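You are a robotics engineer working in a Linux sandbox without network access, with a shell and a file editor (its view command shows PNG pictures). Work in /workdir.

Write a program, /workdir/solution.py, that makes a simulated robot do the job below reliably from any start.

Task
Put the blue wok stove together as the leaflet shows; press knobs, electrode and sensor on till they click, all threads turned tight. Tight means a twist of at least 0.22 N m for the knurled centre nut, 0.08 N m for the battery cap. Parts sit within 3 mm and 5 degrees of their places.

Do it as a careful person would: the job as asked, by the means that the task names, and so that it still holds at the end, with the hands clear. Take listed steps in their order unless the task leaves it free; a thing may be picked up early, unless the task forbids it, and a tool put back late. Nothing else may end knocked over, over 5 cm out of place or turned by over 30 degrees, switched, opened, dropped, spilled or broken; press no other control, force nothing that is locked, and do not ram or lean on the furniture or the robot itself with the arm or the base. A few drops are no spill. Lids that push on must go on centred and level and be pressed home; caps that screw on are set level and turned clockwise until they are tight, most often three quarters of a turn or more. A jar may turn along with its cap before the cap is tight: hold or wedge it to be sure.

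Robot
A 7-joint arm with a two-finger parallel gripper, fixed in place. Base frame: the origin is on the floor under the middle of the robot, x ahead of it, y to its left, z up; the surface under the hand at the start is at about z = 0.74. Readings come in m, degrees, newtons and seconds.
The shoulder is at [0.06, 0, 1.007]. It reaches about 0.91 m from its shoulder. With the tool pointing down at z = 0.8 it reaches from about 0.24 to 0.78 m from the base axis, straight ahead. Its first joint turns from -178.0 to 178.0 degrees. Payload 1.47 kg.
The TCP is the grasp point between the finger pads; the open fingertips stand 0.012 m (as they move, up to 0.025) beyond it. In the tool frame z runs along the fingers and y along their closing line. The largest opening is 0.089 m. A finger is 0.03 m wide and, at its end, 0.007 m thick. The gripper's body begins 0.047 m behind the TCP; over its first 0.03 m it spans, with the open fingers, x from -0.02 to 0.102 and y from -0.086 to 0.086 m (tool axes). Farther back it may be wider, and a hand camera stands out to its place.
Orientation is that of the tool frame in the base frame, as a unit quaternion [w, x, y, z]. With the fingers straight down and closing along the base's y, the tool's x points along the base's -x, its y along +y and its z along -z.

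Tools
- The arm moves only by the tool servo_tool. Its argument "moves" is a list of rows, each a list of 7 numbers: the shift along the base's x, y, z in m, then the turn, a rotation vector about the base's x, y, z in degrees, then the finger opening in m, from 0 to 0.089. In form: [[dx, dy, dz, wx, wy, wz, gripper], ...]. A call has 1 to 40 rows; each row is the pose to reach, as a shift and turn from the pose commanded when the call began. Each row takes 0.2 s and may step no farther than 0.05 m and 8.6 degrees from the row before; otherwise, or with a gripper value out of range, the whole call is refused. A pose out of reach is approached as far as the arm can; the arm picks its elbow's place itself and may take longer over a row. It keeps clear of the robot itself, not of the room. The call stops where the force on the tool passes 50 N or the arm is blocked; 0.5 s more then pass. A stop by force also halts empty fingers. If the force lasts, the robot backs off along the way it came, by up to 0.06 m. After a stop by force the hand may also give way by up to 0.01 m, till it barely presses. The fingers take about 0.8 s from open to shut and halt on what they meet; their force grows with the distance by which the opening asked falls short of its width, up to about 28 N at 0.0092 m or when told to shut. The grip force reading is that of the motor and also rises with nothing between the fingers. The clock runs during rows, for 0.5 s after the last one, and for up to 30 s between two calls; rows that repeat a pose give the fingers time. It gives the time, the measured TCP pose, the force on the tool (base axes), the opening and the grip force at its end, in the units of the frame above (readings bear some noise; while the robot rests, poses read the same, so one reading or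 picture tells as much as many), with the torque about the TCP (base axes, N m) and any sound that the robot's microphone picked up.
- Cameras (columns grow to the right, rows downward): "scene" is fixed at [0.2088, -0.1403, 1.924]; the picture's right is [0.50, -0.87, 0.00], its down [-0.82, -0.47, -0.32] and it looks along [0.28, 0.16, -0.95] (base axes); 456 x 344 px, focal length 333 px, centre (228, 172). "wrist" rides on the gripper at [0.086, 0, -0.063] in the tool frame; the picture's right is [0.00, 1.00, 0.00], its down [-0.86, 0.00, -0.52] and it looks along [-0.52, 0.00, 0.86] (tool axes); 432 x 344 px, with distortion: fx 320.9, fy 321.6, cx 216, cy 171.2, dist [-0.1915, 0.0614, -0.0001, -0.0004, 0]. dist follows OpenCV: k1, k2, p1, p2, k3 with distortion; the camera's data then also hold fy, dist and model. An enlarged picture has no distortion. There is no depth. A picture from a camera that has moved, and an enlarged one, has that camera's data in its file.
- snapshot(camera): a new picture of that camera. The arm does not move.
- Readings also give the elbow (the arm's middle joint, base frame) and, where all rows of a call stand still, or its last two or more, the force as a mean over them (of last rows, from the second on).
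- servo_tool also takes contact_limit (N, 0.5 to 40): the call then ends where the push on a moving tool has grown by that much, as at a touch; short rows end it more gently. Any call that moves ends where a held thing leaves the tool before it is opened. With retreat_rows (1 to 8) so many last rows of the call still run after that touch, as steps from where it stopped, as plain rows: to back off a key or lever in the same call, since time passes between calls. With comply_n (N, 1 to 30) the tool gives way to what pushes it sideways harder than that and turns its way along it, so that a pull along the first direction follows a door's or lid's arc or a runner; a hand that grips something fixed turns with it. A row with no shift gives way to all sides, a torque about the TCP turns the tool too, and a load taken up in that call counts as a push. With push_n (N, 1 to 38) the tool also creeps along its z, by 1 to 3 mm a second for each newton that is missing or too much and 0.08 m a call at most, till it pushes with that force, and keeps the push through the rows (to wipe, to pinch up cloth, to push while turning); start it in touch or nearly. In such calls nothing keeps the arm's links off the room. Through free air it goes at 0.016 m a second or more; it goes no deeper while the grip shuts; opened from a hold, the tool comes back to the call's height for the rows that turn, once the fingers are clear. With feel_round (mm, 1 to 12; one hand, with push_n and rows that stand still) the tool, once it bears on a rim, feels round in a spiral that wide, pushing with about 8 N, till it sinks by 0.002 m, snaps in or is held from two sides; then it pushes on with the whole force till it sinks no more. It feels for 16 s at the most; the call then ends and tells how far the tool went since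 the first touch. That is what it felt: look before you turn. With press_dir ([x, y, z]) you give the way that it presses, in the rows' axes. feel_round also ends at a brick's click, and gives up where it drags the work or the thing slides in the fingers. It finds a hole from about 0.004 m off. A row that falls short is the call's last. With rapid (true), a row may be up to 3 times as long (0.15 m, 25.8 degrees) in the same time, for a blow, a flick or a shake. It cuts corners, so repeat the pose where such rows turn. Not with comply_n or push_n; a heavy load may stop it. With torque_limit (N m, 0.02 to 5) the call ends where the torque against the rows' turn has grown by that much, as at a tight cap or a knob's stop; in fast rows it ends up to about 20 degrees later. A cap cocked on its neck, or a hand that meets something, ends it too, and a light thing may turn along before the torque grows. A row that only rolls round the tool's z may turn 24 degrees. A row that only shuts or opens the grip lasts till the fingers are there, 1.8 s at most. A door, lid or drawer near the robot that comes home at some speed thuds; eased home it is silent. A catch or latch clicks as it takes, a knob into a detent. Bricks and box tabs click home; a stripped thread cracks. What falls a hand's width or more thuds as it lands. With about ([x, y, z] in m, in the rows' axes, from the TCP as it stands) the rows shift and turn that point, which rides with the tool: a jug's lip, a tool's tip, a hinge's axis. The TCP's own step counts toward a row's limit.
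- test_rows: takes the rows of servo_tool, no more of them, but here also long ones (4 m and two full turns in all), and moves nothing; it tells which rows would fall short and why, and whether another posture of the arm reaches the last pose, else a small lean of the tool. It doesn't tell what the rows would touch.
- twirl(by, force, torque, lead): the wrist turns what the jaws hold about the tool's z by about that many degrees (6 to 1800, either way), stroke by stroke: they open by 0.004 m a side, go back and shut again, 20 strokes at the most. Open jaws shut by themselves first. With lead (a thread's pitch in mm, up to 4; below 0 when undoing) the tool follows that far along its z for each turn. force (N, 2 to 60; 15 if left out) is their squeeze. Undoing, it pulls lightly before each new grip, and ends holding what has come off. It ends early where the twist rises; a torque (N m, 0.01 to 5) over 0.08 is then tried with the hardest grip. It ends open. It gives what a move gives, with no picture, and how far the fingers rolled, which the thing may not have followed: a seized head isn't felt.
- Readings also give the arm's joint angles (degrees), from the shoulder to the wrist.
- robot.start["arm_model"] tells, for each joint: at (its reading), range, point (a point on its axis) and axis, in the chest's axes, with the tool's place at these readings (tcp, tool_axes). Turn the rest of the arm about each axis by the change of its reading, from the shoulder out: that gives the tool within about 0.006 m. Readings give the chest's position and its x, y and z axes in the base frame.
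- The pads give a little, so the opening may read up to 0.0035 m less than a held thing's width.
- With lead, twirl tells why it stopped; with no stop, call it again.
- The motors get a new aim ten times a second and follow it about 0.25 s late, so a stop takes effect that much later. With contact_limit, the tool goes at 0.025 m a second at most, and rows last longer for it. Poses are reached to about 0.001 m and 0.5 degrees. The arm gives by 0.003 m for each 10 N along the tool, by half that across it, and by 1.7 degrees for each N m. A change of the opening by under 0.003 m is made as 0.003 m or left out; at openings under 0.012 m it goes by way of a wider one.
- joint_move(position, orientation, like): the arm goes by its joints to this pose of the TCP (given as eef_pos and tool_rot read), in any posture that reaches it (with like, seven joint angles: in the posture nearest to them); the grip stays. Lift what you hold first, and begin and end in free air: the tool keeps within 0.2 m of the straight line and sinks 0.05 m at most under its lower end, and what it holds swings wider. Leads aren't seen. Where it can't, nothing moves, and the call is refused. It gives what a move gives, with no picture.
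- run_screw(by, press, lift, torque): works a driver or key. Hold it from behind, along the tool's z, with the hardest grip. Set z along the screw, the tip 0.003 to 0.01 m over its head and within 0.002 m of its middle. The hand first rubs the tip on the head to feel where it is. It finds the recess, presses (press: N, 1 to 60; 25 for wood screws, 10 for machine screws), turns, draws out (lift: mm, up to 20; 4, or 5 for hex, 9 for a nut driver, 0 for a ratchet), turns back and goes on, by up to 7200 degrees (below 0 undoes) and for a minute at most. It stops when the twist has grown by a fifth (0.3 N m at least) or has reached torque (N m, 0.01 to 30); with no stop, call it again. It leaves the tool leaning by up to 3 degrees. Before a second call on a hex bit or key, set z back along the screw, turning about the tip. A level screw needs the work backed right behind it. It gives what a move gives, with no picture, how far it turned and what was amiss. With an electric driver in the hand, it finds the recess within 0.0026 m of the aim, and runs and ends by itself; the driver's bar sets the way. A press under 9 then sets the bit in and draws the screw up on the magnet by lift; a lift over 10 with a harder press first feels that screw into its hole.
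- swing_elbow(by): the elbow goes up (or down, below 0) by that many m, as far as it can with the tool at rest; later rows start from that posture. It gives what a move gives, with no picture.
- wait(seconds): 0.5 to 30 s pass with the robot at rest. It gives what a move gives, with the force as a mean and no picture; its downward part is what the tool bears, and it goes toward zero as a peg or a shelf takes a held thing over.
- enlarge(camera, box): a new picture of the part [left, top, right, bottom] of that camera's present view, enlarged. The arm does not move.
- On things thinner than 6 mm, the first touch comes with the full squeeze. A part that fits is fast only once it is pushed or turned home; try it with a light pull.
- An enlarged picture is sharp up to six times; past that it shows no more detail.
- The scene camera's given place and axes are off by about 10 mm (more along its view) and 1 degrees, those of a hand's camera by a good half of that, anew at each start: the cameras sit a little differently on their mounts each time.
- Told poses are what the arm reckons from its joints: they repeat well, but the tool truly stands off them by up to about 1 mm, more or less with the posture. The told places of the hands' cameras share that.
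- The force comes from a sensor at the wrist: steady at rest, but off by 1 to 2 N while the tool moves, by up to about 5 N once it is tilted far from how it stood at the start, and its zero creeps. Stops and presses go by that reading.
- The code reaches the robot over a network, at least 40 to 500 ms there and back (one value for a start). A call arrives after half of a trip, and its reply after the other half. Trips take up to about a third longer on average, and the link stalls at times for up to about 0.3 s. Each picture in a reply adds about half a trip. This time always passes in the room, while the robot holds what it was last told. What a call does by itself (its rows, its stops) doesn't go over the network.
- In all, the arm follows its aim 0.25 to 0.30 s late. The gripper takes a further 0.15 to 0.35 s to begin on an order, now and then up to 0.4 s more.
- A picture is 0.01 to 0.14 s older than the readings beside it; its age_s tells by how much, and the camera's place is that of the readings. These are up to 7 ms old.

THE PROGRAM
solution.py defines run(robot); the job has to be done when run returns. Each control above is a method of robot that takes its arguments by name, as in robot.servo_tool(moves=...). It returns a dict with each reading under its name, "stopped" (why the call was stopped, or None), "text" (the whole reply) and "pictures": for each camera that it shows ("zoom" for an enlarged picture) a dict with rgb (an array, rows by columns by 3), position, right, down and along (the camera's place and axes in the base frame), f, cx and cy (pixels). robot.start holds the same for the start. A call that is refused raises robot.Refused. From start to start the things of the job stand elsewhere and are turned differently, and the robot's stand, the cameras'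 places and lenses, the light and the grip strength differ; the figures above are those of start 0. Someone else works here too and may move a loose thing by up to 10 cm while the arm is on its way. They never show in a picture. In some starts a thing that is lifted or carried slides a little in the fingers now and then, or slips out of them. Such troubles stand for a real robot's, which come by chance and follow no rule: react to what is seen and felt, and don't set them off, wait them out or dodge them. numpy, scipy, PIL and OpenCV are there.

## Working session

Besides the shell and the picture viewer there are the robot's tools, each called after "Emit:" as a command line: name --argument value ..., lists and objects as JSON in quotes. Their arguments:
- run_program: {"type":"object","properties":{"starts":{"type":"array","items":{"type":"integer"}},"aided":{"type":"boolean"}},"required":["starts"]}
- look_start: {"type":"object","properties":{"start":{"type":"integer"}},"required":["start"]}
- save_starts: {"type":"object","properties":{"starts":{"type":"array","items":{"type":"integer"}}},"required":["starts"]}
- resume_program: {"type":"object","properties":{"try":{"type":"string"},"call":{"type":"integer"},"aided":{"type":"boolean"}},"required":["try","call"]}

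Start 0 reads:
clock: 0.0
eef_pos: [0.4485, 0.1149, 0.9985]
tool_rot: [0.0, 0.0, 1.0, 0.0]
ft_force: [0.0, 0.0, 0.0]
wrist_torque: [0.0, 0.0, 0.0]
width: 0.0888
grasp_force: 0.1
joint angles: [84.0, -28.3, -57.6, 124.8, -24.7, 72.9, -142.5]
elbow: [0.0919, -0.1181, 1.278]
chest position: [-0.0001, 0.0002, 1.0071]
chest axes: [[1.0, 0.0, 0.0], [0.0, 1.0, 0.0], [0.0, 0.0, 1.0]]
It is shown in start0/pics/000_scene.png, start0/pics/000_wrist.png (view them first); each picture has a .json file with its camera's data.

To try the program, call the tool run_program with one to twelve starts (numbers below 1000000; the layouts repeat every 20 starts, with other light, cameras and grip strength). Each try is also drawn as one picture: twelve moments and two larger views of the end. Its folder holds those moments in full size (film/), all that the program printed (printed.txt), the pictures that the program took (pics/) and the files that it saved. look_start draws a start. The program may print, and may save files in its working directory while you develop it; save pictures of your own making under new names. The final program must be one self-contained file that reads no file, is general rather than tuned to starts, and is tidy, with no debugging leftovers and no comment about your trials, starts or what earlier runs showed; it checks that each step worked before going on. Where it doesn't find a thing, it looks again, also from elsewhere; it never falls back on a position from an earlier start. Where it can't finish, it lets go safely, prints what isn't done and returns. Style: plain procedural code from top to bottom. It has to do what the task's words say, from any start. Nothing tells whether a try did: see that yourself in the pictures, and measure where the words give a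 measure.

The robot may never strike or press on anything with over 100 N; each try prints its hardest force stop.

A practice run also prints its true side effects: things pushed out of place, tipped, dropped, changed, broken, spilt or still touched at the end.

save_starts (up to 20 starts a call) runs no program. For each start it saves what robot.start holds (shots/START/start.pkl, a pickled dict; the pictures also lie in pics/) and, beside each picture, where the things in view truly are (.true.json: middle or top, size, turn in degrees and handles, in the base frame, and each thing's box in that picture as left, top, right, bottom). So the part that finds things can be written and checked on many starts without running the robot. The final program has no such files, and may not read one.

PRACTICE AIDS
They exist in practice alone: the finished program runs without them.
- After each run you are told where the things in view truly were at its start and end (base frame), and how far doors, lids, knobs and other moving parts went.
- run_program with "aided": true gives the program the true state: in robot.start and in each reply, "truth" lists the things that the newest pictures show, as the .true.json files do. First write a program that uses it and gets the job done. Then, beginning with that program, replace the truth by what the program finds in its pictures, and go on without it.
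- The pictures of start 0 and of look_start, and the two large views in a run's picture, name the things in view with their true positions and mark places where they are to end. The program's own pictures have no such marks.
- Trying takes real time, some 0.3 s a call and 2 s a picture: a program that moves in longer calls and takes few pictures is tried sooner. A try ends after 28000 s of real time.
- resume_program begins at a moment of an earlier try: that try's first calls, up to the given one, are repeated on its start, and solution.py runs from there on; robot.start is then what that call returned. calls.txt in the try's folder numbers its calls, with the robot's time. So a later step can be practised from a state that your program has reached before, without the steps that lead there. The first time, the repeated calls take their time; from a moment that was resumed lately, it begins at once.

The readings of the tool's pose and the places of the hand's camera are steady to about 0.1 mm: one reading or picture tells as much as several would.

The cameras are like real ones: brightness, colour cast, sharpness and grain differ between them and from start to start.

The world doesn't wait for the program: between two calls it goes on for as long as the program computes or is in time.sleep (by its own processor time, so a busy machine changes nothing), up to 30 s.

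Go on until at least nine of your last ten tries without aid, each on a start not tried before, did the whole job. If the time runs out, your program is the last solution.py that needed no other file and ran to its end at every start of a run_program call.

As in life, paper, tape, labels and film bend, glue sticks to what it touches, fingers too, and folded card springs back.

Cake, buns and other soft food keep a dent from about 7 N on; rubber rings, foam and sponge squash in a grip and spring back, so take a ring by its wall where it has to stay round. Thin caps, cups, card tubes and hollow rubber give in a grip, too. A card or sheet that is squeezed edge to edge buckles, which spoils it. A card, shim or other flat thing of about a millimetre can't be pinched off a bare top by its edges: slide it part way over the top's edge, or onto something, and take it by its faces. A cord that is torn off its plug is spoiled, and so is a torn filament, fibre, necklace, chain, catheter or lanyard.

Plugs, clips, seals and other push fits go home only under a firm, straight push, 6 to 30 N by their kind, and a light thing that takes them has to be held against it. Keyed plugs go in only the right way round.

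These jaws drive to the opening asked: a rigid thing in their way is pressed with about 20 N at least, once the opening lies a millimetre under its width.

```bash
cd /workdir; ls -laR . | head -60; for f in start0/pics/*.json; do echo $f; cat $f; echo; done; nproc; free -g; python3 -c "import cv2, scipy, numpy; print(cv2.__version__, scipy.__version__, numpy.__version__)"; pip list 2>/dev/null
```

```text
.:
total 16
drwxr-xr-x  4 agent agent 4096 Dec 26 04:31 .
drwxr-xr-x 22 root  root  4096 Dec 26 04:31 ..
drwxr-xr-x  2 agent agent 4096 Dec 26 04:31 pics
drwxr-xr-x  3 agent agent 4096 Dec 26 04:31 start0

./pics:
total 8
drwxr-xr-x 2 agent agent 4096 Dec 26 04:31 .
drwxr-xr-x 4 agent agent 4096 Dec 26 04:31 ..

./start0:
total 12
drwxr-xr-x 3 agent agent 4096 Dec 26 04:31 .
drwxr-xr-x 4 agent agent 4096 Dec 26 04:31 ..
drwxr-xr-x 2 agent agent 4096 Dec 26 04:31 pics

./start0/pics:
total 516
drwxr-xr-x 2 agent agent   4096 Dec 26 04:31 .
drwxr-xr-x 3 agent agent   4096 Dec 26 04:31 ..
-rw-r--r-- 1 agent agent    198 Jan  1  1970 000_scene.json
-rw-r--r-- 1 agent agent 274018 Jan  1  1970 000_scene.png
-rw-r--r-- 1 agent agent    273 Jan  1  1970 000_wrist.json
-rw-r--r-- 1 agent agent 234598 Jan  1  1970 000_wrist.png
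start0/pics/000_scene.json
{"position": [0.2088, -0.1403, 1.924], "right": [0.5012, -0.8653, 0.0], "down": [-0.8192, -0.4745, -0.3221], "along": [0.2787, 0.1615, -0.9467], "f": 333.1, "cx": 228.0, "cy": 172.0, "age_s": 0.119}
start0/pics/000_wrist.json
{"position": [0.3614, 0.1138, 1.0625], "right": [0.0006, 1.0, 0.0004], "down": [0.8557, -0.0007, 0.5174], "along": [0.5174, -0.0, -0.8557], "f": 320.9, "cx": 216.0, "cy": 171.2, "fy": 321.6, "dist": [-0.1915, 0.0614, -0.0001, -0.0004, 0], "model": "radial", "age_s": 0.103}
2
               total        used        free      shared  buff/cache   available
Mem:               3           0           3           0           0           3
Swap:              0           0           0
4.12.0 1.16.1 2.3.5
```

View /workdir/start0/pics/000_scene.png

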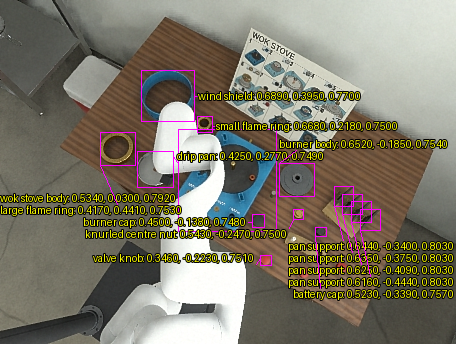

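View /workdir/start0/pics/000_wrist.png

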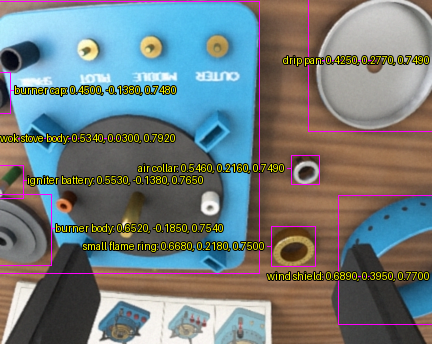

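Emit:
save_starts --starts '[0,1,2,3,4,5,6,7,8,9,10,11,12,13,14,15,16,17,18,19]'

```text
shots/0: start.pkl, pics/000_scene.true.json, pics/000_wrist.true.json
shots/1: start.pkl, pics/000_scene.true.json, pics/000_wrist.true.json
shots/2: start.pkl, pics/000_scene.true.json, pics/000_wrist.true.json
shots/3: start.pkl, pics/000_scene.true.json, pics/000_wrist.true.json
shots/4: start.pkl, pics/000_scene.true.json, pics/000_wrist.true.json
shots/5: start.pkl, pics/000_scene.true.json, pics/000_wrist.true.json
shots/6: start.pkl, pics/000_scene.true.json, pics/000_wrist.true.json
shots/7: start.pkl, pics/000_scene.true.json, pics/000_wrist.true.json
shots/8: start.pkl, pics/000_scene.true.json, pics/000_wrist.true.json
shots/9: start.pkl, pics/000_scene.true.json, pics/000_wrist.true.json
shots/10: start.pkl, pics/000_scene.true.json, pics/000_wrist.true.json
shots/11: start.pkl, pics/000_scene.true.json, pics/000_wrist.true.json
shots/12: start.pkl, pics/000_scene.true.json, pics/000_wrist.true.json
shots/13: start.pkl, pics/000_scene.true.json, pics/000_wrist.true.json
shots/14: start.pkl, pics/000_scene.true.json, pics/000_wrist.true.json
shots/15: start.pkl, pics/000_scene.true.json, pics/000_wrist.true.json
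shots/16: start.pkl, pics/000_scene.true.json, pics/000_wrist.true.json
shots/17: start.pkl, pics/000_scene.true.json, pics/000_wrist.true.json
shots/18: start.pkl, pics/000_scene.true.json, pics/000_wrist.true.json
shots/19: start.pkl, pics/000_scene.true.json, pics/000_wrist.true.json
```

```bash
cd /workdir; ls -R shots/0; cat shots/0/pics/000_scene.true.json; echo; cat shots/0/pics/000_wrist.true.json; python3 -c "
import pickle
d=pickle.load(open('shots/0/start.pkl','rb'))
for k,v in d.items():
    if k!='pictures': print(k, v)
for c,p in d['pictures'].items():
    print(c,{k:(v if k!='rgb' else v.shape) for k,v in p.items()})
"
```

```text
shots/0:
pics
start.pkl

shots/0/pics:
000_scene.json
000_scene.png
000_scene.true.json
000_wrist.json
000_wrist.png
000_wrist.true.json
{"time_s": 0.0, "things": [{"name": "wok stove body", "centre": [0.534, 0.03, 0.792], "size": [0.24, 0.328, 0.103], "yaw": -90.0, "tilt": 0, "foot_top_z": [0.74, 0.843], "box": [178, 129, 276, 231]}, {"name": "drip pan", "centre": [0.425, 0.277, 0.749], "size": [0.132, 0.132, 0.018], "yaw": -9.0, "tilt": 0, "foot_top_z": [0.74, 0.758], "box": [137, 151, 173, 187]}, {"name": "air collar", "centre": [0.546, 0.216, 0.749], "size": [0.03, 0.03, 0.018], "yaw": -117.0, "tilt": 0, "foot_top_z": [0.74, 0.758]}, {"name": "burner body", "centre": [0.652, -0.185, 0.754], "size": [0.122, 0.122, 0.028], "yaw": -91.0, "tilt": 0, "foot_top_z": [0.74, 0.768], "box": [279, 163, 314, 196]}, {"name": "large flame ring", "centre": [0.417, 0.441, 0.753], "size": [0.122, 0.122, 0.026], "yaw": 102.0, "tilt": 0, "foot_top_z": [0.74, 0.766], "box": [100, 132, 135, 165]}, {"name": "small flame ring", "centre": [0.668, 0.218, 0.75], "size": [0.056, 0.056, 0.02], "yaw": -83.0, "tilt": 0, "foot_top_z": [0.74, 0.76], "box":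 [197, 116, 212, 132]}, {"name": "burner cap", "centre": [0.45, -0.138, 0.748], "size": [0.042, 0.042, 0.016], "yaw": 16.0, "tilt": 0, "foot_top_z": [0.74, 0.756], "box": [252, 214, 264, 227]}, {"name": "wind shield", "centre": [0.689, 0.395, 0.77], "size": [0.195, 0.195, 0.06], "yaw": 23.0, "tilt": 0, "foot_top_z": [0.74, 0.8], "box": [141, 70, 194, 121]}, {"name": "igniter battery", "centre": [0.553, -0.138, 0.765], "size": [0.014, 0.014, 0.05], "yaw": -33.0, "tilt": 0, "foot_top_z": [0.74, 0.79]}, {"name": "pan support", "centre": [0.644, -0.34, 0.803], "size": [0.088, 0.006, 0.103], "yaw": -15.0, "tilt": 0, "foot_top_z": [0.752, 0.855], "box": [334, 186, 353, 206]}, {"name": "pan support", "centre": [0.635, -0.375, 0.803], "size": [0.088, 0.006, 0.103], "yaw": -15.0, "tilt": 0, "foot_top_z": [0.752, 0.855], "box": [342, 194, 362, 214]}, {"name": "pan support", "centre": [0.625, -0.409, 0.803], "size": [0.088, 0.006, 0.103], "yaw": -15.0, "tilt": 0, "foot_top_z": [0.752, 0.855], "box": [351, 201, 371, 222]}, {"name": "pan support", "centre": [0.616, -0.444, 0.803], "size": [0.088, 0.006, 0.103], "yaw": -15.0, "tilt": 0, "foot_top_z": [0.752, 0.855], "box": [360, 209, 380, 230]}, {"name": "knurled centre nut", "centre": [0.543, -0.247, 0.75], "size": [0.034, 0.034, 0.021], "yaw": -177.0, "tilt": 0, "foot_top_z": [0.74, 0.761], "box": [293, 209, 303, 219]}, {"name": "battery cap", "centre": [0.523, -0.339, 0.757], "size": [0.03, 0.03, 0.034], "yaw": 107.0, "tilt": 0, "foot_top_z": [0.74, 0.774], "box": [315, 227, 326, 236]}, {"name": "valve knob", "centre": [0.346, -0.223, 0.751], "size": [0.034, 0.034, 0.022], "yaw": 158.0, "tilt": 0, "foot_top_z": [0.74, 0.762], "box": [260, 255, 271, 265]}]}
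{"time_s": 0.0, "things": [{"name": "wok stove body", "centre": [0.534, 0.03, 0.792], "size": [0.24, 0.328, 0.103], "yaw": -90.0, "tilt": 0, "foot_top_z": [0.74, 0.843], "box": [-9, 1, 259, 273]}, {"name": "drip pan", "centre": [0.425, 0.277, 0.749], "size": [0.132, 0.132, 0.018], "yaw": -9.0, "tilt": 0, "foot_top_z": [0.74, 0.758], "box": [308, -9, 443, 131]}, {"name": "air collar", "centre": [0.546, 0.216, 0.749], "size": [0.03, 0.03, 0.018], "yaw": -117.0, "tilt": 0, "foot_top_z": [0.74, 0.758], "box": [291, 155, 319, 184]}, {"name": "burner body", "centre": [0.652, -0.185, 0.754], "size": [0.122, 0.122, 0.028], "yaw": -91.0, "tilt": 0, "foot_top_z": [0.74, 0.768], "box": [-12, 194, 51, 265]}, {"name": "large flame ring", "centre": [0.417, 0.441, 0.753], "size": [0.122, 0.122, 0.026], "yaw": 102.0, "tilt": 0, "foot_top_z": [0.74, 0.766]}, {"name": "small flame ring", "centre": [0.668, 0.218, 0.75], "size": [0.056, 0.056, 0.02], "yaw": -83.0, "tilt": 0, "foot_top_z": [0.74, 0.76], "box": [271, 226, 315, 266]}, {"name": "burner cap", "centre": [0.45, -0.138, 0.748], "size": [0.042, 0.042, 0.016], "yaw": 16.0, "tilt": 0, "foot_top_z": [0.74, 0.756], "box": [-11, 72, 10, 113]}, {"name": "wind shield", "centre": [0.689, 0.395, 0.77], "size": [0.195, 0.195, 0.06], "yaw": 23.0, "tilt": 0, "foot_top_z": [0.74, 0.8], "box": [338, 195, 443, 324]}, {"name": "igniter battery", "centre": [0.553, -0.138, 0.765], "size": [0.014, 0.014, 0.05], "yaw": -33.0, "tilt": 0, "foot_top_z": [0.74, 0.79], "box": [-10, 165, 23, 198]}, {"name": "pan support", "centre": [0.644, -0.34, 0.803], "size": [0.088, 0.006, 0.103], "yaw": -15.0, "tilt": 0, "foot_top_z": [0.752, 0.855]}, {"name": "pan support", "centre": [0.635, -0.375, 0.803], "size": [0.088, 0.006, 0.103], "yaw": -15.0, "tilt": 0, "foot_top_z":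 [0.752, 0.855]}, {"name": "pan support", "centre": [0.625, -0.409, 0.803], "size": [0.088, 0.006, 0.103], "yaw": -15.0, "tilt": 0, "foot_top_z": [0.752, 0.855]}, {"name": "pan support", "centre": [0.616, -0.444, 0.803], "size": [0.088, 0.006, 0.103], "yaw": -15.0, "tilt": 0, "foot_top_z": [0.752, 0.855]}, {"name": "knurled centre nut", "centre": [0.543, -0.247, 0.75], "size": [0.034, 0.034, 0.021], "yaw": -177.0, "tilt": 0, "foot_top_z": [0.74, 0.761]}, {"name": "battery cap", "centre": [0.523, -0.339, 0.757], "size": [0.03, 0.03, 0.034], "yaw": 107.0, "tilt": 0, "foot_top_z": [0.74, 0.774]}, {"name": "valve knob", "centre": [0.346, -0.223, 0.751], "size": [0.034, 0.034, 0.022], "yaw": 158.0, "tilt": 0, "foot_top_z": [0.74, 0.762]}]}stopped None
text clock: 0.0
eef_pos: [0.4485, 0.1149, 0.9985]
tool_rot: [0.0, 0.0, 1.0, 0.0]
ft_force: [0.0, 0.0, 0.0]
wrist_torque: [0.0, 0.0, 0.0]
width: 0.0888
grasp_force: 0.1
joint angles: [84.0, -28.3, -57.6, 124.8, -24.7, 72.9, -142.5]
elbow: [0.0919, -0.1181, 1.278]
chest position: [-0.0001, 0.0002, 1.0071]
chest axes: [[1.0, 0.0, 0.0], [0.0, 1.0, 0.0], [0.0, 0.0, 1.0]]
clock 0.0
eef_pos [0.4485, 0.1149, 0.9985]
tool_rot [0.0, 0.0, 1.0, 0.0]
ft_force [0.0, 0.0, 0.0]
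wrist_torque [0.0, 0.0, 0.0]
width 0.0888
grasp_force 0.1
joint angles [84.0, -28.3, -57.6, 124.8, -24.7, 72.9, -142.5]
elbow [0.0919, -0.1181, 1.278]
chest position [-0.0001, 0.0002, 1.0071]
chest axes [[1.0, 0.0, 0.0], [0.0, 1.0, 0.0], [0.0, 0.0, 1.0]]
arm_model {'at': [84.04, -28.26, -57.6, 124.75, -24.71, 72.91, -142.49], 'range': [[-175.0, 175.0], [-116.0, 118.0], [-175.0, 175.0], [-3.0, 181.0], [-175.0, 175.0], [-95.0, 178.0], [-175.0, 175.0]], 'point': [[0.06, 0.0, 0.0], [0.06, 0.0, 0.0], [0.0456, -0.138, 0.2581], [0.0923, -0.1179, 0.2714], [0.3881, 0.0683, 0.2381], [0.3881, 0.0683, 0.2381], [0.4484, 0.1146, 0.1411]], 'axis': [[0.0, 0.0, 1.0], [-0.9946, 0.1038, 0.0], [-0.0491, -0.471, 0.8808], [-0.4558, 0.7952, 0.3998], [0.7582, 0.5822, -0.2936], [-0.609, 0.7932, 0.0001], [0.0002, 0.0003, -1.0]], 'slides': [False, False, False, False, False, False, False], 'tcp': [0.4484, 0.1147, -0.0087], 'tool_axes': [[-1.0, -0.0001, -0.0002], [-0.0001, 1.0, 0.0003], [0.0002, 0.0003, -1.0]]}
scene {'position': array([ 0.2088, -0.1403,  1.924 ]), 'right': array([ 0.5012, -0.8653,  0.    ]), 'down': array([-0.8192, -0.4745, -0.3221]), 'along': array([ 0.2787,  0.1615, -0.9467]), 'f': 333.1, 'cx': 228.0, 'cy': 172.0, 'age_s': 0.119, 'rgb': (344, 456, 3)}
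wrist {'position': array([0.3614, 0.1138, 1.0625]), 'right': array([6.e-04, 1.e+00, 4.e-04]), 'down': array([ 8.557e-01, -7.000e-04,  5.174e-01]), 'along': array([ 0.5174, -0.    , -0.8557]), 'f': 320.9, 'cx': 216.0, 'cy': 171.2, 'fy': 321.6, 'dist': array([-1.915e-01,  6.140e-02, -1.000e-04, -4.000e-04,  0.000e+00]), 'model': 'radial', 'age_s': 0.103, 'rgb': (344, 432, 3)}
```

```bash
cd /workdir; mkdir -p tmp; python3 -c "
import pickle, numpy as np, cv2
for g in range(0,20,10):
  ims=[]
  for s in range(g,g+10):
    d=pickle.load(open(f'shots/{s}/start.pkl','rb'))
    im=d['pictures']['scene']['rgb'].copy()
    cv2.putText(im,str(s),(5,25),0,0.8,(255,255,0),2)
    ims.append(im)
  ims+= [ims[0]*0]*2
  M=np.vstack([np.hstack(ims[i:i+4]) for i in range(0,12,4)])
  cv2.imwrite(f'tmp/scenes{g}.png',M[:,:,::-1])
for s in range(20):
    d=pickle.load(open(f'shots/{s}/start.pkl','rb'))
    print(s,d['eef_pos'],d['tool_rot'],d['chest position'],d['pictures']['scene']['position'],d['pictures']['scene']['f'],d['pictures']['wrist']['f'],d['pictures']['wrist']['dist'][:2],d['joint angles'])
"
```

```text
0 [0.4485, 0.1149, 0.9985] [0.0, 0.0, 1.0, 0.0] [-0.0001, 0.0002, 1.0071] [ 0.2088 -0.1403  1.924 ] 333.1 320.9 [-0.1915  0.0614] [84.0, -28.3, -57.6, 124.8, -24.7, 72.9, -142.5]
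1 [0.4233, -0.0608, 1.0481] [0.001, -0.001, 1.0, 0.0] [0.0001, -0.0001, 1.007] [ 0.3008 -0.077   1.9014] 326.4 320.9 [-0.1915  0.0614] [71.9, -51.6, -54.1, 121.7, -39.5, 93.6, -151.8]
2 [0.4384, -0.1469, 1.0277] [-0.001, 0.0, 1.0, 0.001] [0.0001, -0.0, 1.007] [0.2677 0.0932 2.1952] 380.4 320.9 [-0.1915  0.0614] [-45.6, -15.1, 21.7, 121.4, 5.8, 72.9, 153.7]
3 [0.4431, 0.1331, 0.9973] [0.0, -0.001, 1.0, 0.0] [0.0, -0.0, 1.0072] [ 0.2014 -0.2341  1.9126] 371.8 320.9 [-0.1915  0.0614] [89.0, -29.7, -59.1, 124.6, -26.4, 73.5, -138.5]
4 [0.2534, -0.4116, 1.0975] [-0.001, -0.001, 1.0, 0.001] [0.0002, -0.0, 1.0072] [ 0.112  -0.231   1.8985] 312.9 320.9 [-0.1915  0.0614] [-65.0, -4.2, 0.1, 100.1, 0.0, 84.2, 115.1]
5 [0.4326, -0.1657, 1.03] [0.0, -0.001, 1.0, -0.002] [0.0001, 0.0001, 1.0071] [ 0.07   -0.1123  2.3207] 454.2 320.9 [-0.1915  0.0614] [-42.3, -14.5, 16.5, 121.0, 4.1, 72.8, 152.4]
6 [0.2637, -0.2409, 1.0675] [0.0, 0.0, 1.0, 0.0] [-0.0001, 0.0, 1.0071] [ 0.0965 -0.0705  2.2647] 465.6 320.9 [-0.1915  0.0614] [-48.6, -31.9, -0.8, 129.6, -0.5, 82.3, 130.7]
7 [0.4492, -0.053, 1.0439] [0.001, 0.0, 1.0, -0.001] [0.0001, -0.0001, 1.0071] [0.1802 0.0752 1.8983] 328.1 320.9 [-0.1915  0.0614] [76.5, -47.9, -58.6, 118.4, -39.5, 91.2, -152.1]
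8 [0.0178, -0.3704, 1.0857] [0.0, 0.0, 1.0, 0.0] [0.0001, -0.0, 1.007] [ 0.267  -0.0512  1.9579] 325.3 320.9 [-0.1915  0.0614] [-96.7, -20.4, 0.1, 117.8, 0.0, 82.6, 83.4]
9 [0.4502, -0.107, 1.0442] [0.001, 0.0, 1.0, 0.0] [-0.0, -0.0, 1.007] [ 0.2026 -0.1953  1.9358] 354.9 320.9 [-0.1915  0.0614] [-42.6, -16.0, 23.9, 119.3, 6.7, 75.5, 158.7]
10 [0.3886, 0.2513, 1.0978] [0.0, 0.0, 1.0, 0.0] [0.0001, -0.0001, 1.0068] [0.2197 0.0345 1.9744] 328.2 320.9 [-0.1915  0.0614] [40.7, -12.3, -2.9, 108.5, -0.6, 83.8, -142.0]
11 [0.2242, -0.3171, 1.0382] [-0.001, 0.0, 1.0, 0.0] [0.0002, -0.0002, 1.007] [-0.0371 -0.27    2.2219] 393.7 320.9 [-0.1915  0.0614] [-62.2, -23.7, -0.3, 128.3, -0.2, 75.4, 117.5]
12 [0.4421, -0.0347, 1.0681] [0.0, 0.0, 1.0, 0.0] [-0.0, -0.0001, 1.0071] [ 0.198  -0.0661  1.9647] 349.2 320.9 [-0.1915  0.0614] [76.0, -45.5, -55.1, 116.4, -35.9, 93.1, -151.5]
13 [0.4408, -0.1394, 1.0606] [-0.001, 0.001, 1.0, -0.002] [0.0001, 0.0001, 1.007] [-0.0311 -0.2655  2.2687] 437.6 320.9 [-0.1915  0.0614] [-45.2, -15.6, 21.9, 116.4, 5.6, 78.1, 154.9]
14 [0.3579, 0.1304, 1.0618] [0.0, 0.0, 1.0, 0.0] [-0.0001, -0.0, 1.0069] [0.0862 0.1343 1.9256] 376.9 320.9 [-0.1915  0.0614] [62.8, -35.5, -28.7, 128.6, -16.3, 83.7, -139.4]
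15 [0.4521, 0.099, 1.0367] [0.0, 0.0, 1.0, 0.0] [-0.0002, 0.0001, 1.0071] [0.0396 0.0551 2.2689] 472.6 320.9 [-0.1915  0.0614] [55.9, -18.4, -36.2, 120.2, -11.2, 75.0, -156.0]
16 [0.0738, -0.4852, 1.0423] [0.0, -0.001, 1.0, 0.0] [0.0, -0.0001, 1.0069] [0.2615 0.0116 1.9207] 370.5 320.9 [-0.1915  0.0614] [-88.1, 1.1, -0.3, 103.2, 0.0, 75.7, 91.6]
17 [0.4361, 0.3086, 1.008] [0.0, -0.001, 1.0, 0.0] [0.0001, 0.0002, 1.0069] [0.29   0.0589 1.9396] 377.5 320.9 [-0.1915  0.0614] [35.1, 1.8, 4.4, 108.0, -0.1, 70.1, -140.6]
18 [0.36, -0.1878, 1.0939] [0.0, 0.0, 1.0, 0.0] [-0.0002, -0.0, 1.007] [0.2118 0.2885 1.8848] 299.7 320.9 [-0.1915  0.0614] [-33.8, -23.9, 1.4, 119.3, 0.6, 84.6, 147.3]
19 [0.4502, 0.2873, 1.0423] [0.0, 0.0, 1.0, 0.0] [-0.0, -0.0, 1.007] [ 0.2357 -0.0299  1.9521] 327.0 320.9 [-0.1915  0.0614] [33.9, 1.0, 2.5, 103.4, 0.0, 75.6, -143.6]
```

View /workdir/tmp/scenes0.png

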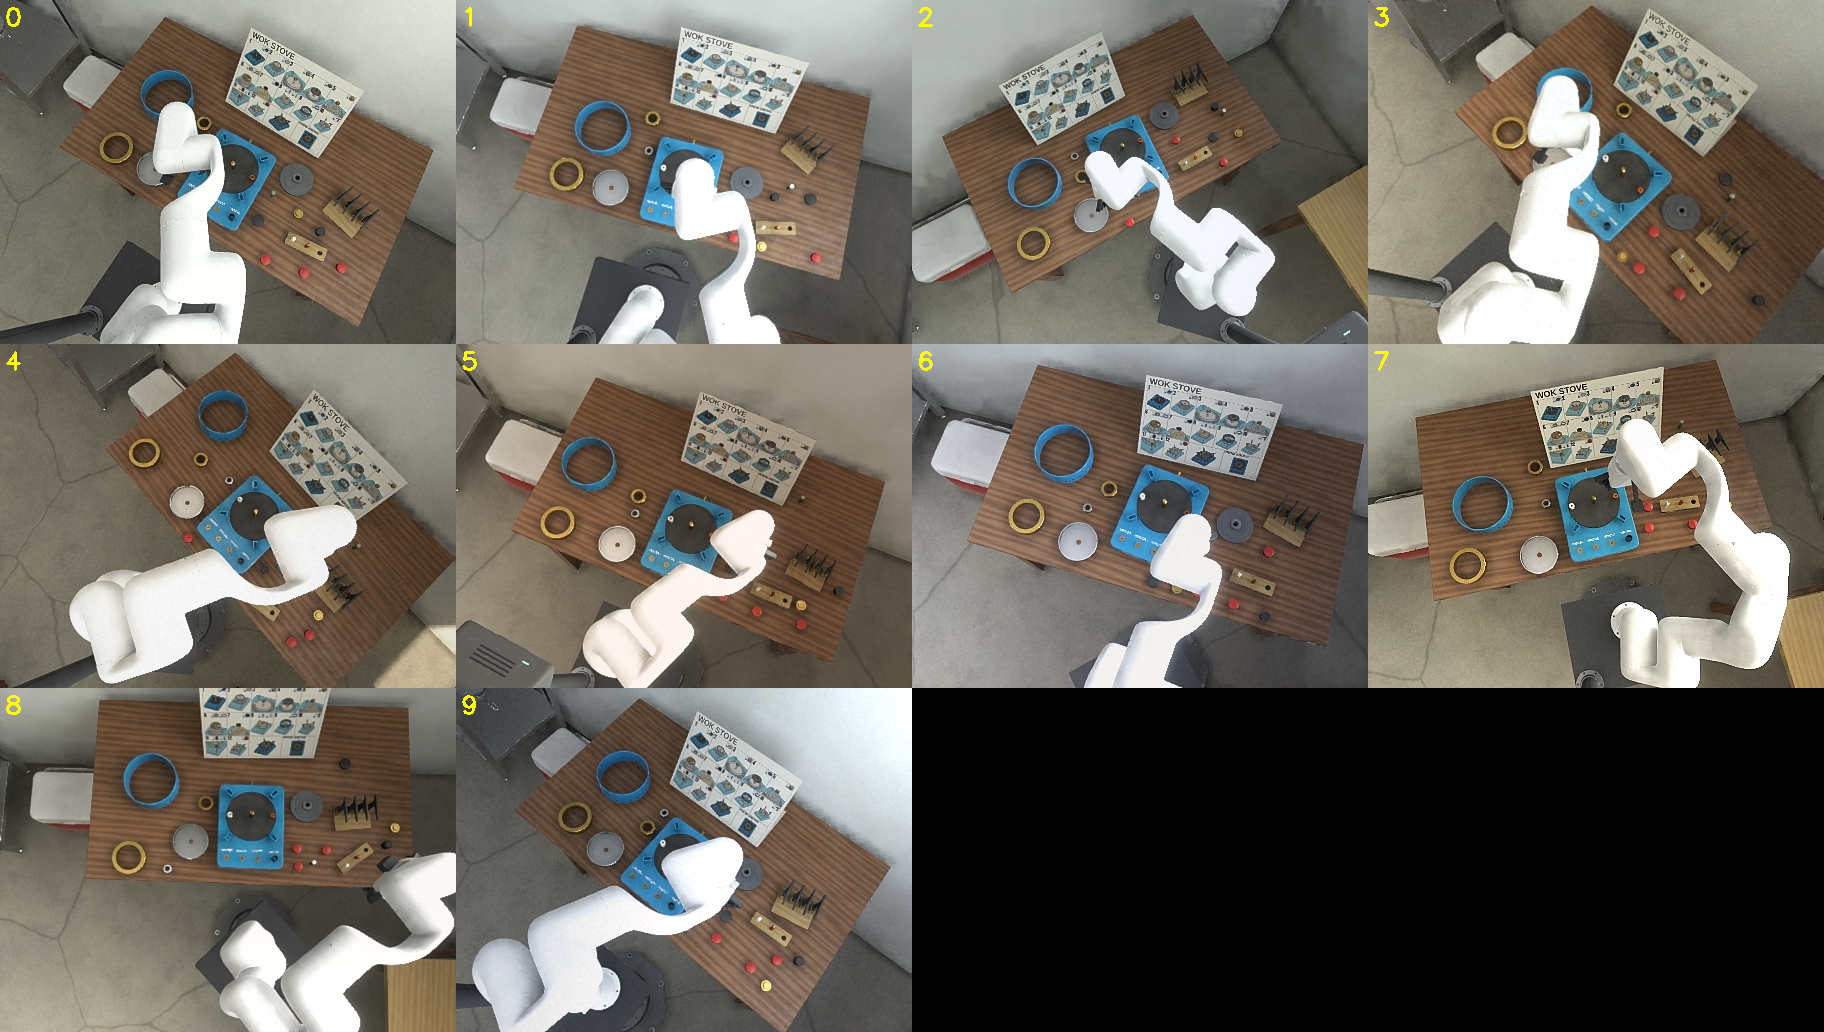

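View /workdir/tmp/scenes10.png

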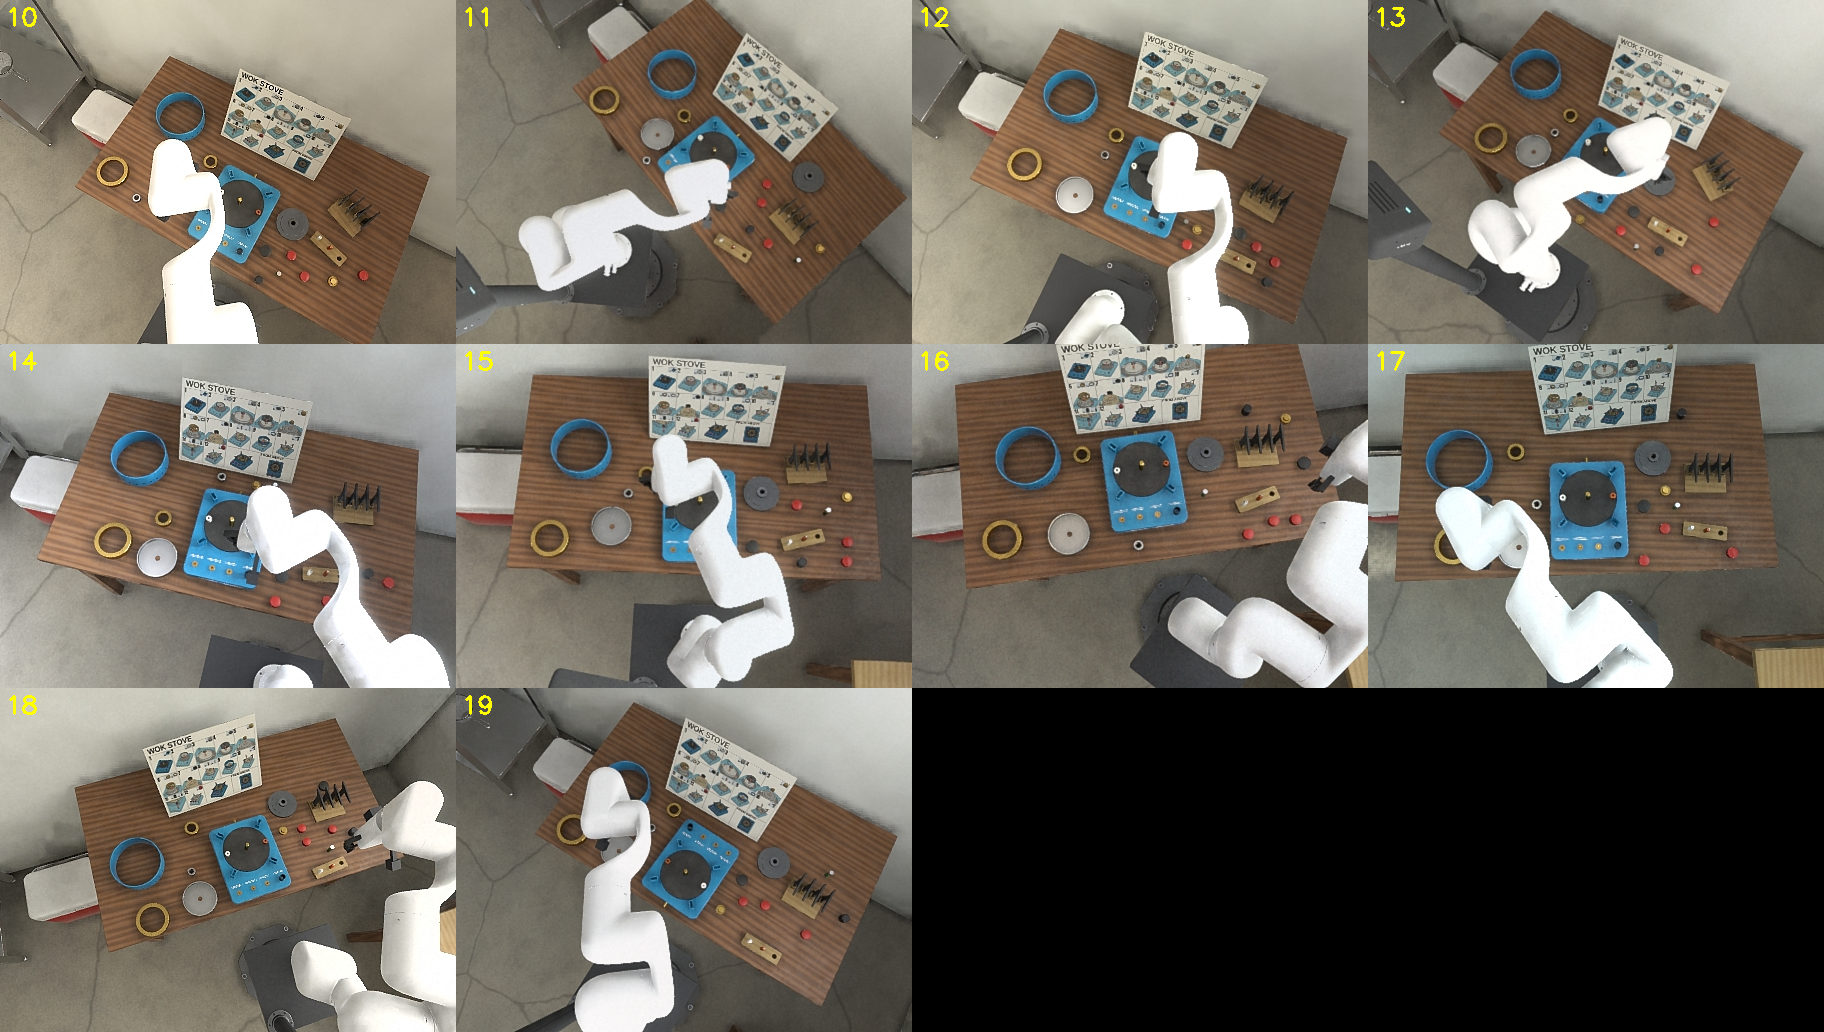

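```bash
cd /workdir; cat > solution.py <<'E'
import numpy as np
def run(robot):
    print(robot.start.get('truth'))
    for box in ([220,20,360,160],[240,25,300,85],[280,45,340,105],[300,70,360,130],[222,60,282,120],[255,80,315,140],[285,100,345,160],[280,225,335,270],[320,180,390,245]):
        r=robot.enlarge(camera='scene',box=box)
        print(r['text'], {k:(v if k!='rgb' else v.shape) for k,v in r['pictures']['zoom'].items()})
    r=robot.enlarge(camera='wrist',box=[0,0,216,172])
    print(r['text'], {k:(v if k!='rgb' else v.shape) for k,v in r['pictures']['zoom'].items()})
    r=robot.servo_tool(moves=[[0,0,0.01,0,0,0,0.089]])
    print(r['text'],r.keys(), r['pictures'].keys())
    r=robot.snapshot(camera='wrist')
    print(r['text'],r.keys(), r['pictures'].keys())
E
python3 - <<'E'
import json
for s in range(20):
    T={}
    for c in ('scene','wrist'):
        for t in json.load(open(f'/workdir/shots/{s}/pics/000_{c}.true.json'))['things']:
            T[(t['name'],tuple(t['centre']))]=t
    print('==',s,len(T))
    if s in (8,16,18,19):
      for k,t in T.items(): print('  ',t['name'],t['centre'],t['size'],t['yaw'],t['tilt'],t['foot_top_z'],[ (k,v) for k,v in t.items() if k not in ('name','centre','size','yaw','tilt','foot_top_z','box')])
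E
```

```text
== 0 16
== 1 16
== 2 16
== 3 16
== 4 16
== 5 16
== 6 16
== 7 16
== 8 16
   wok stove body [0.399, -0.286, 0.792] [0.24, 0.328, 0.103] -135.0 0 [0.74, 0.843] []
   drip pan [0.507, -0.081, 0.749] [0.132, 0.132, 0.018] -139.0 0 [0.74, 0.758] []
   air collar [0.489, 0.051, 0.749] [0.03, 0.03, 0.018] 135.0 0 [0.74, 0.758] []
   burner body [0.307, -0.49, 0.754] [0.122, 0.122, 0.028] -143.0 0 [0.74, 0.768] []
   large flame ring [0.616, 0.126, 0.753] [0.122, 0.122, 0.026] -93.0 0 [0.74, 0.766] []
   small flame ring [0.573, -0.22, 0.75] [0.056, 0.056, 0.02] -132.0 0 [0.74, 0.76] []
   burner cap [0.324, -0.714, 0.748] [0.042, 0.042, 0.016] 167.0 0 [0.74, 0.756] []
   wind shield [0.77, -0.128, 0.77] [0.195, 0.195, 0.06] 31.0 0 [0.74, 0.8] []
   igniter battery [0.14, -0.351, 0.765] [0.014, 0.014, 0.05] -67.0 0 [0.74, 0.79] []
   pan support [0.2, -0.546, 0.803] [0.088, 0.006, 0.103] -38.0 0 [0.752, 0.855] []
   pan support [0.178, -0.574, 0.803] [0.088, 0.006, 0.103] -38.0 0 [0.752, 0.855] []
   pan support [0.156, -0.602, 0.803] [0.088, 0.006, 0.103] -38.0 0 [0.752, 0.855] []
   pan support [0.134, -0.631, 0.803] [0.088, 0.006, 0.103] -38.0 0 [0.752, 0.855] []
   knurled centre nut [0.022, -0.671, 0.75] [0.034, 0.034, 0.021] -115.0 0 [0.74, 0.761] []
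   spark electrode [0.053, -0.43, 0.776] [0.013, 0.013, 0.056] -98.0 0 [0.748, 0.804] []
   flame sensor [0.046, -0.479, 0.776] [0.013, 0.013, 0.056] -98.0 0 [0.748, 0.804] []
== 9 16
== 10 16
== 11 16
== 12 16
== 13 16
== 14 16
== 15 16
== 16 16
   wok stove body [0.475, -0.275, 0.792] [0.24, 0.328, 0.103] -135.0 0 [0.74, 0.843] []
   drip pan [0.557, 0.008, 0.749] [0.132, 0.132, 0.018] 112.0 0 [0.74, 0.758] []
   air collar [0.358, -0.093, 0.749] [0.03, 0.03, 0.018] -124.0 0 [0.74, 0.758] []
   burner body [0.36, -0.469, 0.754] [0.122, 0.122, 0.028] -164.0 0 [0.74, 0.768] []
   large flame ring [0.713, 0.148, 0.753] [0.122, 0.122, 0.026] -55.0 0 [0.74, 0.766] []
   small flame ring [0.686, -0.223, 0.75] [0.056, 0.056, 0.02] -129.0 0 [0.74, 0.76] []
   burner cap [0.081, -0.635, 0.748] [0.042, 0.042, 0.016] -128.0 0 [0.74, 0.756] []
   wind shield [0.813, -0.108, 0.77] [0.195, 0.195, 0.06] 154.0 0 [0.74, 0.8] []
   igniter battery [0.287, -0.35, 0.765] [0.014, 0.014, 0.05] 0.0 0 [0.74, 0.79] []
   pan support [0.273, -0.543, 0.803] [0.088, 0.006, 0.103] -48.0 0 [0.752, 0.855] []
   pan support [0.246, -0.567, 0.803] [0.088, 0.006, 0.103] -48.0 0 [0.752, 0.855] []
   pan support [0.219, -0.591, 0.803] [0.088, 0.006, 0.103] -48.0 0 [0.752, 0.855] []
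   pan support [0.193, -0.615, 0.803] [0.088, 0.006, 0.103] -48.0 0 [0.752, 0.855] []
   knurled centre nut [0.214, -0.732, 0.75] [0.034, 0.034, 0.021] 68.0 0 [0.74, 0.761] []
   spark electrode [0.166, -0.396, 0.776] [0.013, 0.013, 0.056] -123.0 0 [0.748, 0.804] []
   flame sensor [0.139, -0.438, 0.776] [0.013, 0.013, 0.056] -123.0 0 [0.748, 0.804] []
== 17 16
== 18 16
   wok stove body [0.503, 0.083, 0.792] [0.24, 0.328, 0.103] -88.0 0 [0.74, 0.843] []
   drip pan [0.402, 0.313, 0.749] [0.132, 0.132, 0.018] -92.0 0 [0.74, 0.758] []
   air collar [0.513, 0.314, 0.749] [0.03, 0.03, 0.018] -75.0 0 [0.74, 0.758] []
   burner body [0.682, -0.132, 0.754] [0.122, 0.122, 0.028] 178.0 0 [0.74, 0.768] []
   large flame ring [0.379, 0.502, 0.753] [0.122, 0.122, 0.026] -57.0 0 [0.74, 0.766] []
   small flame ring [0.688, 0.264, 0.75] [0.056, 0.056, 0.02] 102.0 0 [0.74, 0.76] []
   burner cap [0.708, -0.333, 0.748] [0.042, 0.042, 0.016] 148.0 0 [0.74, 0.756] []
   wind shield [0.603, 0.503, 0.77] [0.195, 0.195, 0.06] 178.0 0 [0.74, 0.8] []
   igniter battery [0.432, -0.24, 0.765] [0.014, 0.014, 0.05] -59.0 0 [0.74, 0.79] []
   pan support [0.615, -0.251, 0.803] [0.088, 0.006, 0.103] 0.0 0 [0.752, 0.855] []
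   pan support [0.615, -0.287, 0.803] [0.088, 0.006, 0.103] 0.0 0 [0.752, 0.855] []
   pan support [0.615, -0.323, 0.803] [0.088, 0.006, 0.103] 0.0 0 [0.752, 0.855] []
   pan support [0.615, -0.359, 0.803] [0.088, 0.006, 0.103] 0.0 0 [0.752, 0.855] []
   knurled centre nut [0.567, -0.092, 0.75] [0.034, 0.034, 0.021] -97.0 0 [0.74, 0.761] []
   spark electrode [0.358, -0.162, 0.776] [0.013, 0.013, 0.056] -85.0 0 [0.748, 0.804] []
   flame sensor [0.362, -0.212, 0.776] [0.013, 0.013, 0.056] -85.0 0 [0.748, 0.804] []
== 19 16
   wok stove body [0.493, 0.095, 0.792] [0.24, 0.328, 0.103] 86.0 0 [0.74, 0.843] []
   drip pan [0.423, 0.366, 0.749] [0.132, 0.132, 0.018] -19.0 0 [0.74, 0.758] []
   air collar [0.563, 0.306, 0.749] [0.03, 0.03, 0.018] -118.0 0 [0.74, 0.758] []
   burner body [0.681, -0.162, 0.754] [0.122, 0.122, 0.028] -99.0 0 [0.74, 0.768] []
   large flame ring [0.402, 0.561, 0.753] [0.122, 0.122, 0.026] -146.0 0 [0.74, 0.766] []
   small flame ring [0.671, 0.27, 0.75] [0.056, 0.056, 0.02] 97.0 0 [0.74, 0.76] []
   burner cap [0.563, -0.091, 0.748] [0.042, 0.042, 0.016] 79.0 0 [0.74, 0.756] []
   wind shield [0.651, 0.481, 0.77] [0.195, 0.195, 0.06] -168.0 0 [0.74, 0.8] []
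   igniter battery [0.74, -0.354, 0.765] [0.014, 0.014, 0.05] 161.0 0 [0.74, 0.79] []
   pan support [0.625, -0.262, 0.803] [0.088, 0.006, 0.103] -2.0 0 [0.752, 0.855] []
   pan support [0.623, -0.298, 0.803] [0.088, 0.006, 0.103] -2.0 0 [0.752, 0.855] []
   pan support [0.622, -0.334, 0.803] [0.088, 0.006, 0.103] -2.0 0 [0.752, 0.855] []
   pan support [0.621, -0.37, 0.803] [0.088, 0.006, 0.103] -2.0 0 [0.752, 0.855] []
   knurled centre nut [0.426, -0.075, 0.75] [0.034, 0.034, 0.021] 138.0 0 [0.74, 0.761] []
   battery cap [0.623, -0.47, 0.757] [0.03, 0.03, 0.034] 0.0 0 [0.74, 0.774] []
   valve knob [0.493, -0.131, 0.751] [0.034, 0.034, 0.022] 132.0 0 [0.74, 0.762] []
```

Emit:
run_program --starts '[0]' --aided true

```text
start 0: the program ran to its end; ended at 7 s after 12 calls; force stops 0; side effects: none; picture: runs/002_start0/film.png
truly, at the start (base frame, m): wok stove body middle [0.534, 0.03, 0.792], turned -90.0 degrees; drip pan middle [0.425, 0.277, 0.749], turned -9.0 degrees; air collar middle [0.546, 0.216, 0.749], turned -117.0 degrees; burner body middle [0.652, -0.185, 0.754], turned -91.0 degrees; large flame ring middle [0.417, 0.441, 0.753], turned 102.0 degrees; small flame ring middle [0.668, 0.218, 0.75], turned -83.0 degrees; burner cap middle [0.45, -0.138, 0.748], turned 16.0 degrees; wind shield middle [0.689, 0.395, 0.77], turned 23.0 degrees; igniter battery middle [0.553, -0.138, 0.765], turned -33.0 degrees; pan support middle [0.644, -0.34, 0.803], turned -15.0 degrees; pan support middle [0.635, -0.375, 0.803], turned -15.0 degrees; pan support middle [0.625, -0.409, 0.803], turned -15.0 degrees; pan support middle [0.616, -0.444, 0.803], turned -15.0 degrees; knurled centre nut middle [0.543, -0.247, 0.75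], turned -177.0 degrees; battery cap middle [0.523, -0.339, 0.757], turned 107.0 degrees; valve knob middle [0.346, -0.223, 0.751], turned 158.0 degrees
truly, at the end (base frame, m): wok stove body middle [0.534, 0.03, 0.792], turned -90.0 degrees; drip pan middle [0.425, 0.277, 0.749], turned -9.0 degrees; air collar middle [0.546, 0.216, 0.749], turned -117.0 degrees; burner body middle [0.652, -0.185, 0.754], turned -91.0 degrees; large flame ring middle [0.417, 0.441, 0.753], turned 102.0 degrees; small flame ring middle [0.668, 0.218, 0.75], turned -83.0 degrees; burner cap middle [0.45, -0.138, 0.748], turned 16.0 degrees; wind shield middle [0.689, 0.395, 0.77], turned 23.0 degrees; igniter battery middle [0.553, -0.138, 0.765], turned -33.0 degrees; pan support middle [0.644, -0.34, 0.803], turned -15.0 degrees; pan support middle [0.635, -0.375, 0.803], turned -15.0 degrees; pan support middle [0.625, -0.409, 0.803], turned -15.0 degrees; pan support middle [0.616, -0.444, 0.803], turned -15.0 degrees; knurled centre nut middle [0.543, -0.247, 0.75], turned -177.0 degrees; battery cap middle [0.523, -0.339, 0.757], turned 107.0 degrees; valve knob middle [0.346, -0.223, 0.751], turned 158.0 degrees
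([ 0.5012, -0.8653,  0.    ]), 'down': array([-0.8192, -0.4745, -0.3221]), 'along': array([ 0.2787,  0.1615, -0.9467]), 'f': 1909.8, 'cx': 90.4, 'cy': 642.1, 'age_s': 0.101, 'rgb': (344, 456, 3)}
5.73 times; it has an f, cx and cy of its own {'position': array([ 0.2088, -0.1403,  1.924 ]), 'right': array([ 0.5012, -0.8653,  0.    ]), 'down': array([-0.8192, -0.4745, -0.3221]), 'along': array([ 0.2787,  0.1615, -0.9467]), 'f': 1909.8, 'cx': -98.8, 'cy': 527.5, 'age_s': 0.12, 'rgb': (344, 456, 3)}
5.73 times; it has an f, cx and cy of its own {'position': array([ 0.2088, -0.1403,  1.924 ]), 'right': array([ 0.5012, -0.8653,  0.    ]), 'down': array([-0.8192, -0.4745, -0.3221]), 'along': array([ 0.2787,  0.1615, -0.9467]), 'f': 1909.8, 'cx': -270.8, 'cy': 412.8, 'age_s': 0.106, 'rgb': (344, 456, 3)}
7.64 times; it has an f, cx and cy of its own {'position': array([ 0.2088, -0.1403,  1.924 ]), 'right': array([ 0.5012, -0.8653,  0.    ]), 'down': array([-0.8192, -0.4745, -0.3221]), 'along': array([ 0.2787,  0.1615, -0.9467]), 'f': 2546.4, 'cx': -379.7, 'cy': -405.2, 'age_s': 0.103, 'rgb': (344, 456, 3)}
5.29 times; it has an f, cx and cy of its own {'position': array([ 0.2088, -0.1403,  1.924 ]), 'right': array([ 0.5012, -0.8653,  0.    ]), 'down': array([-0.8192, -0.4745, -0.3221]), 'along': array([ 0.2787,  0.1615, -0.9467]), 'f': 1762.9, 'cx': -444.1, 'cy': -42.3, 'age_s': 0.109, 'rgb': (344, 456, 3)}
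1.75 times; it has an f, cx and cy of its own {'position': array([0.3614, 0.1137, 1.0625]), 'right': array([6.e-04, 1.e+00, 4.e-04]), 'down': array([ 8.557e-01, -7.000e-04,  5.174e-01]), 'along': array([ 0.5174, -0.    , -0.8557]), 'f': 560.2, 'cx': 431.7, 'cy': 341.4, 'age_s': 0.113, 'rgb': (343, 432, 3)}
clock: 6.3
eef_pos: [0.4484, 0.1147, 1.0082]
tool_rot: [0.0, 0.0, 1.0, 0.0]
ft_force: [-0.1, 0.0, -0.2]
wrist_torque: [0.0, -0.02, -0.01]
width: 0.0888
grasp_force: 0.1
joint angles: [83.8, -28.5, -56.7, 123.5, -24.4, 74.5, -142.6]
elbow: [0.0911, -0.1179, 1.2781]
joints allow a turn about the tool's z of: [340.0, -60.0]
chest position: [-0.0001, 0.0002, 1.0071]
chest axes: [[1.0, 0.0, 0.0], [0.0, 1.0, 0.0], [0.0, 0.0, 1.0]] dict_keys(['stopped', 'text', 'clock', 'eef_pos', 'tool_rot', 'ft_force', 'wrist_torque', 'width', 'grasp_force', 'joint angles', 'elbow', "joints allow a turn about the tool's z of", 'chest position', 'chest axes', 'truth', 'pictures']) dict_keys([])
taken dict_keys(['stopped', 'text', 'taken', 'truth', 'pictures']) dict_keys(['wrist'])
```

```bash
cd /workdir; ls -R runs/002_start0; cat runs/002_start0/calls.txt; python3 -c "
import cv2,glob,numpy as np
f=sorted(glob.glob('runs/002_start0/pics/*zoom*.png'))
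ims=[cv2.resize(cv2.imread(x),(456,344)) for x in f]
ims+=[ims[0]*0]*(12-len(ims))
cv2.imwrite('tmp/a.png',np.vstack([np.hstack(ims[i:i+4]) for i in range(0,12,4)]))
"
```

```text
runs/002_start0:
calls.txt
film
film.png
pics
printed.txt
solution.py

runs/002_start0/film:
00_0s.png
01_0s.png
02_0s.png
03_6s.png
04_6s.png
05_6s.png
06_6s.png
07_6s.png
08_6s.png
09_7s.png
10_7s.png
11_7s.png

runs/002_start0/pics:
000_scene.json
000_scene.png
000_wrist.json
000_wrist.png
001_zoom.json
001_zoom.png
002_zoom.json
002_zoom.png
003_zoom.json
003_zoom.png
004_zoom.json
004_zoom.png
005_zoom.json
005_zoom.png
006_zoom.json
006_zoom.png
007_zoom.json
007_zoom.png
008_zoom.json
008_zoom.png
009_zoom.json
009_zoom.png
010_zoom.json
010_zoom.png
013_wrist.json
013_wrist.png
1 0.2 s enlarge
2 0.7 s enlarge
3 1.3 s enlarge
4 1.8 s enlarge
5 2.4 s enlarge
6 2.9 s enlarge
7 3.4 s enlarge
8 3.9 s enlarge
9 4.5 s enlarge
10 5.0 s enlarge
11 6.3 s servo_tool
12 6.6 s snapshot
```

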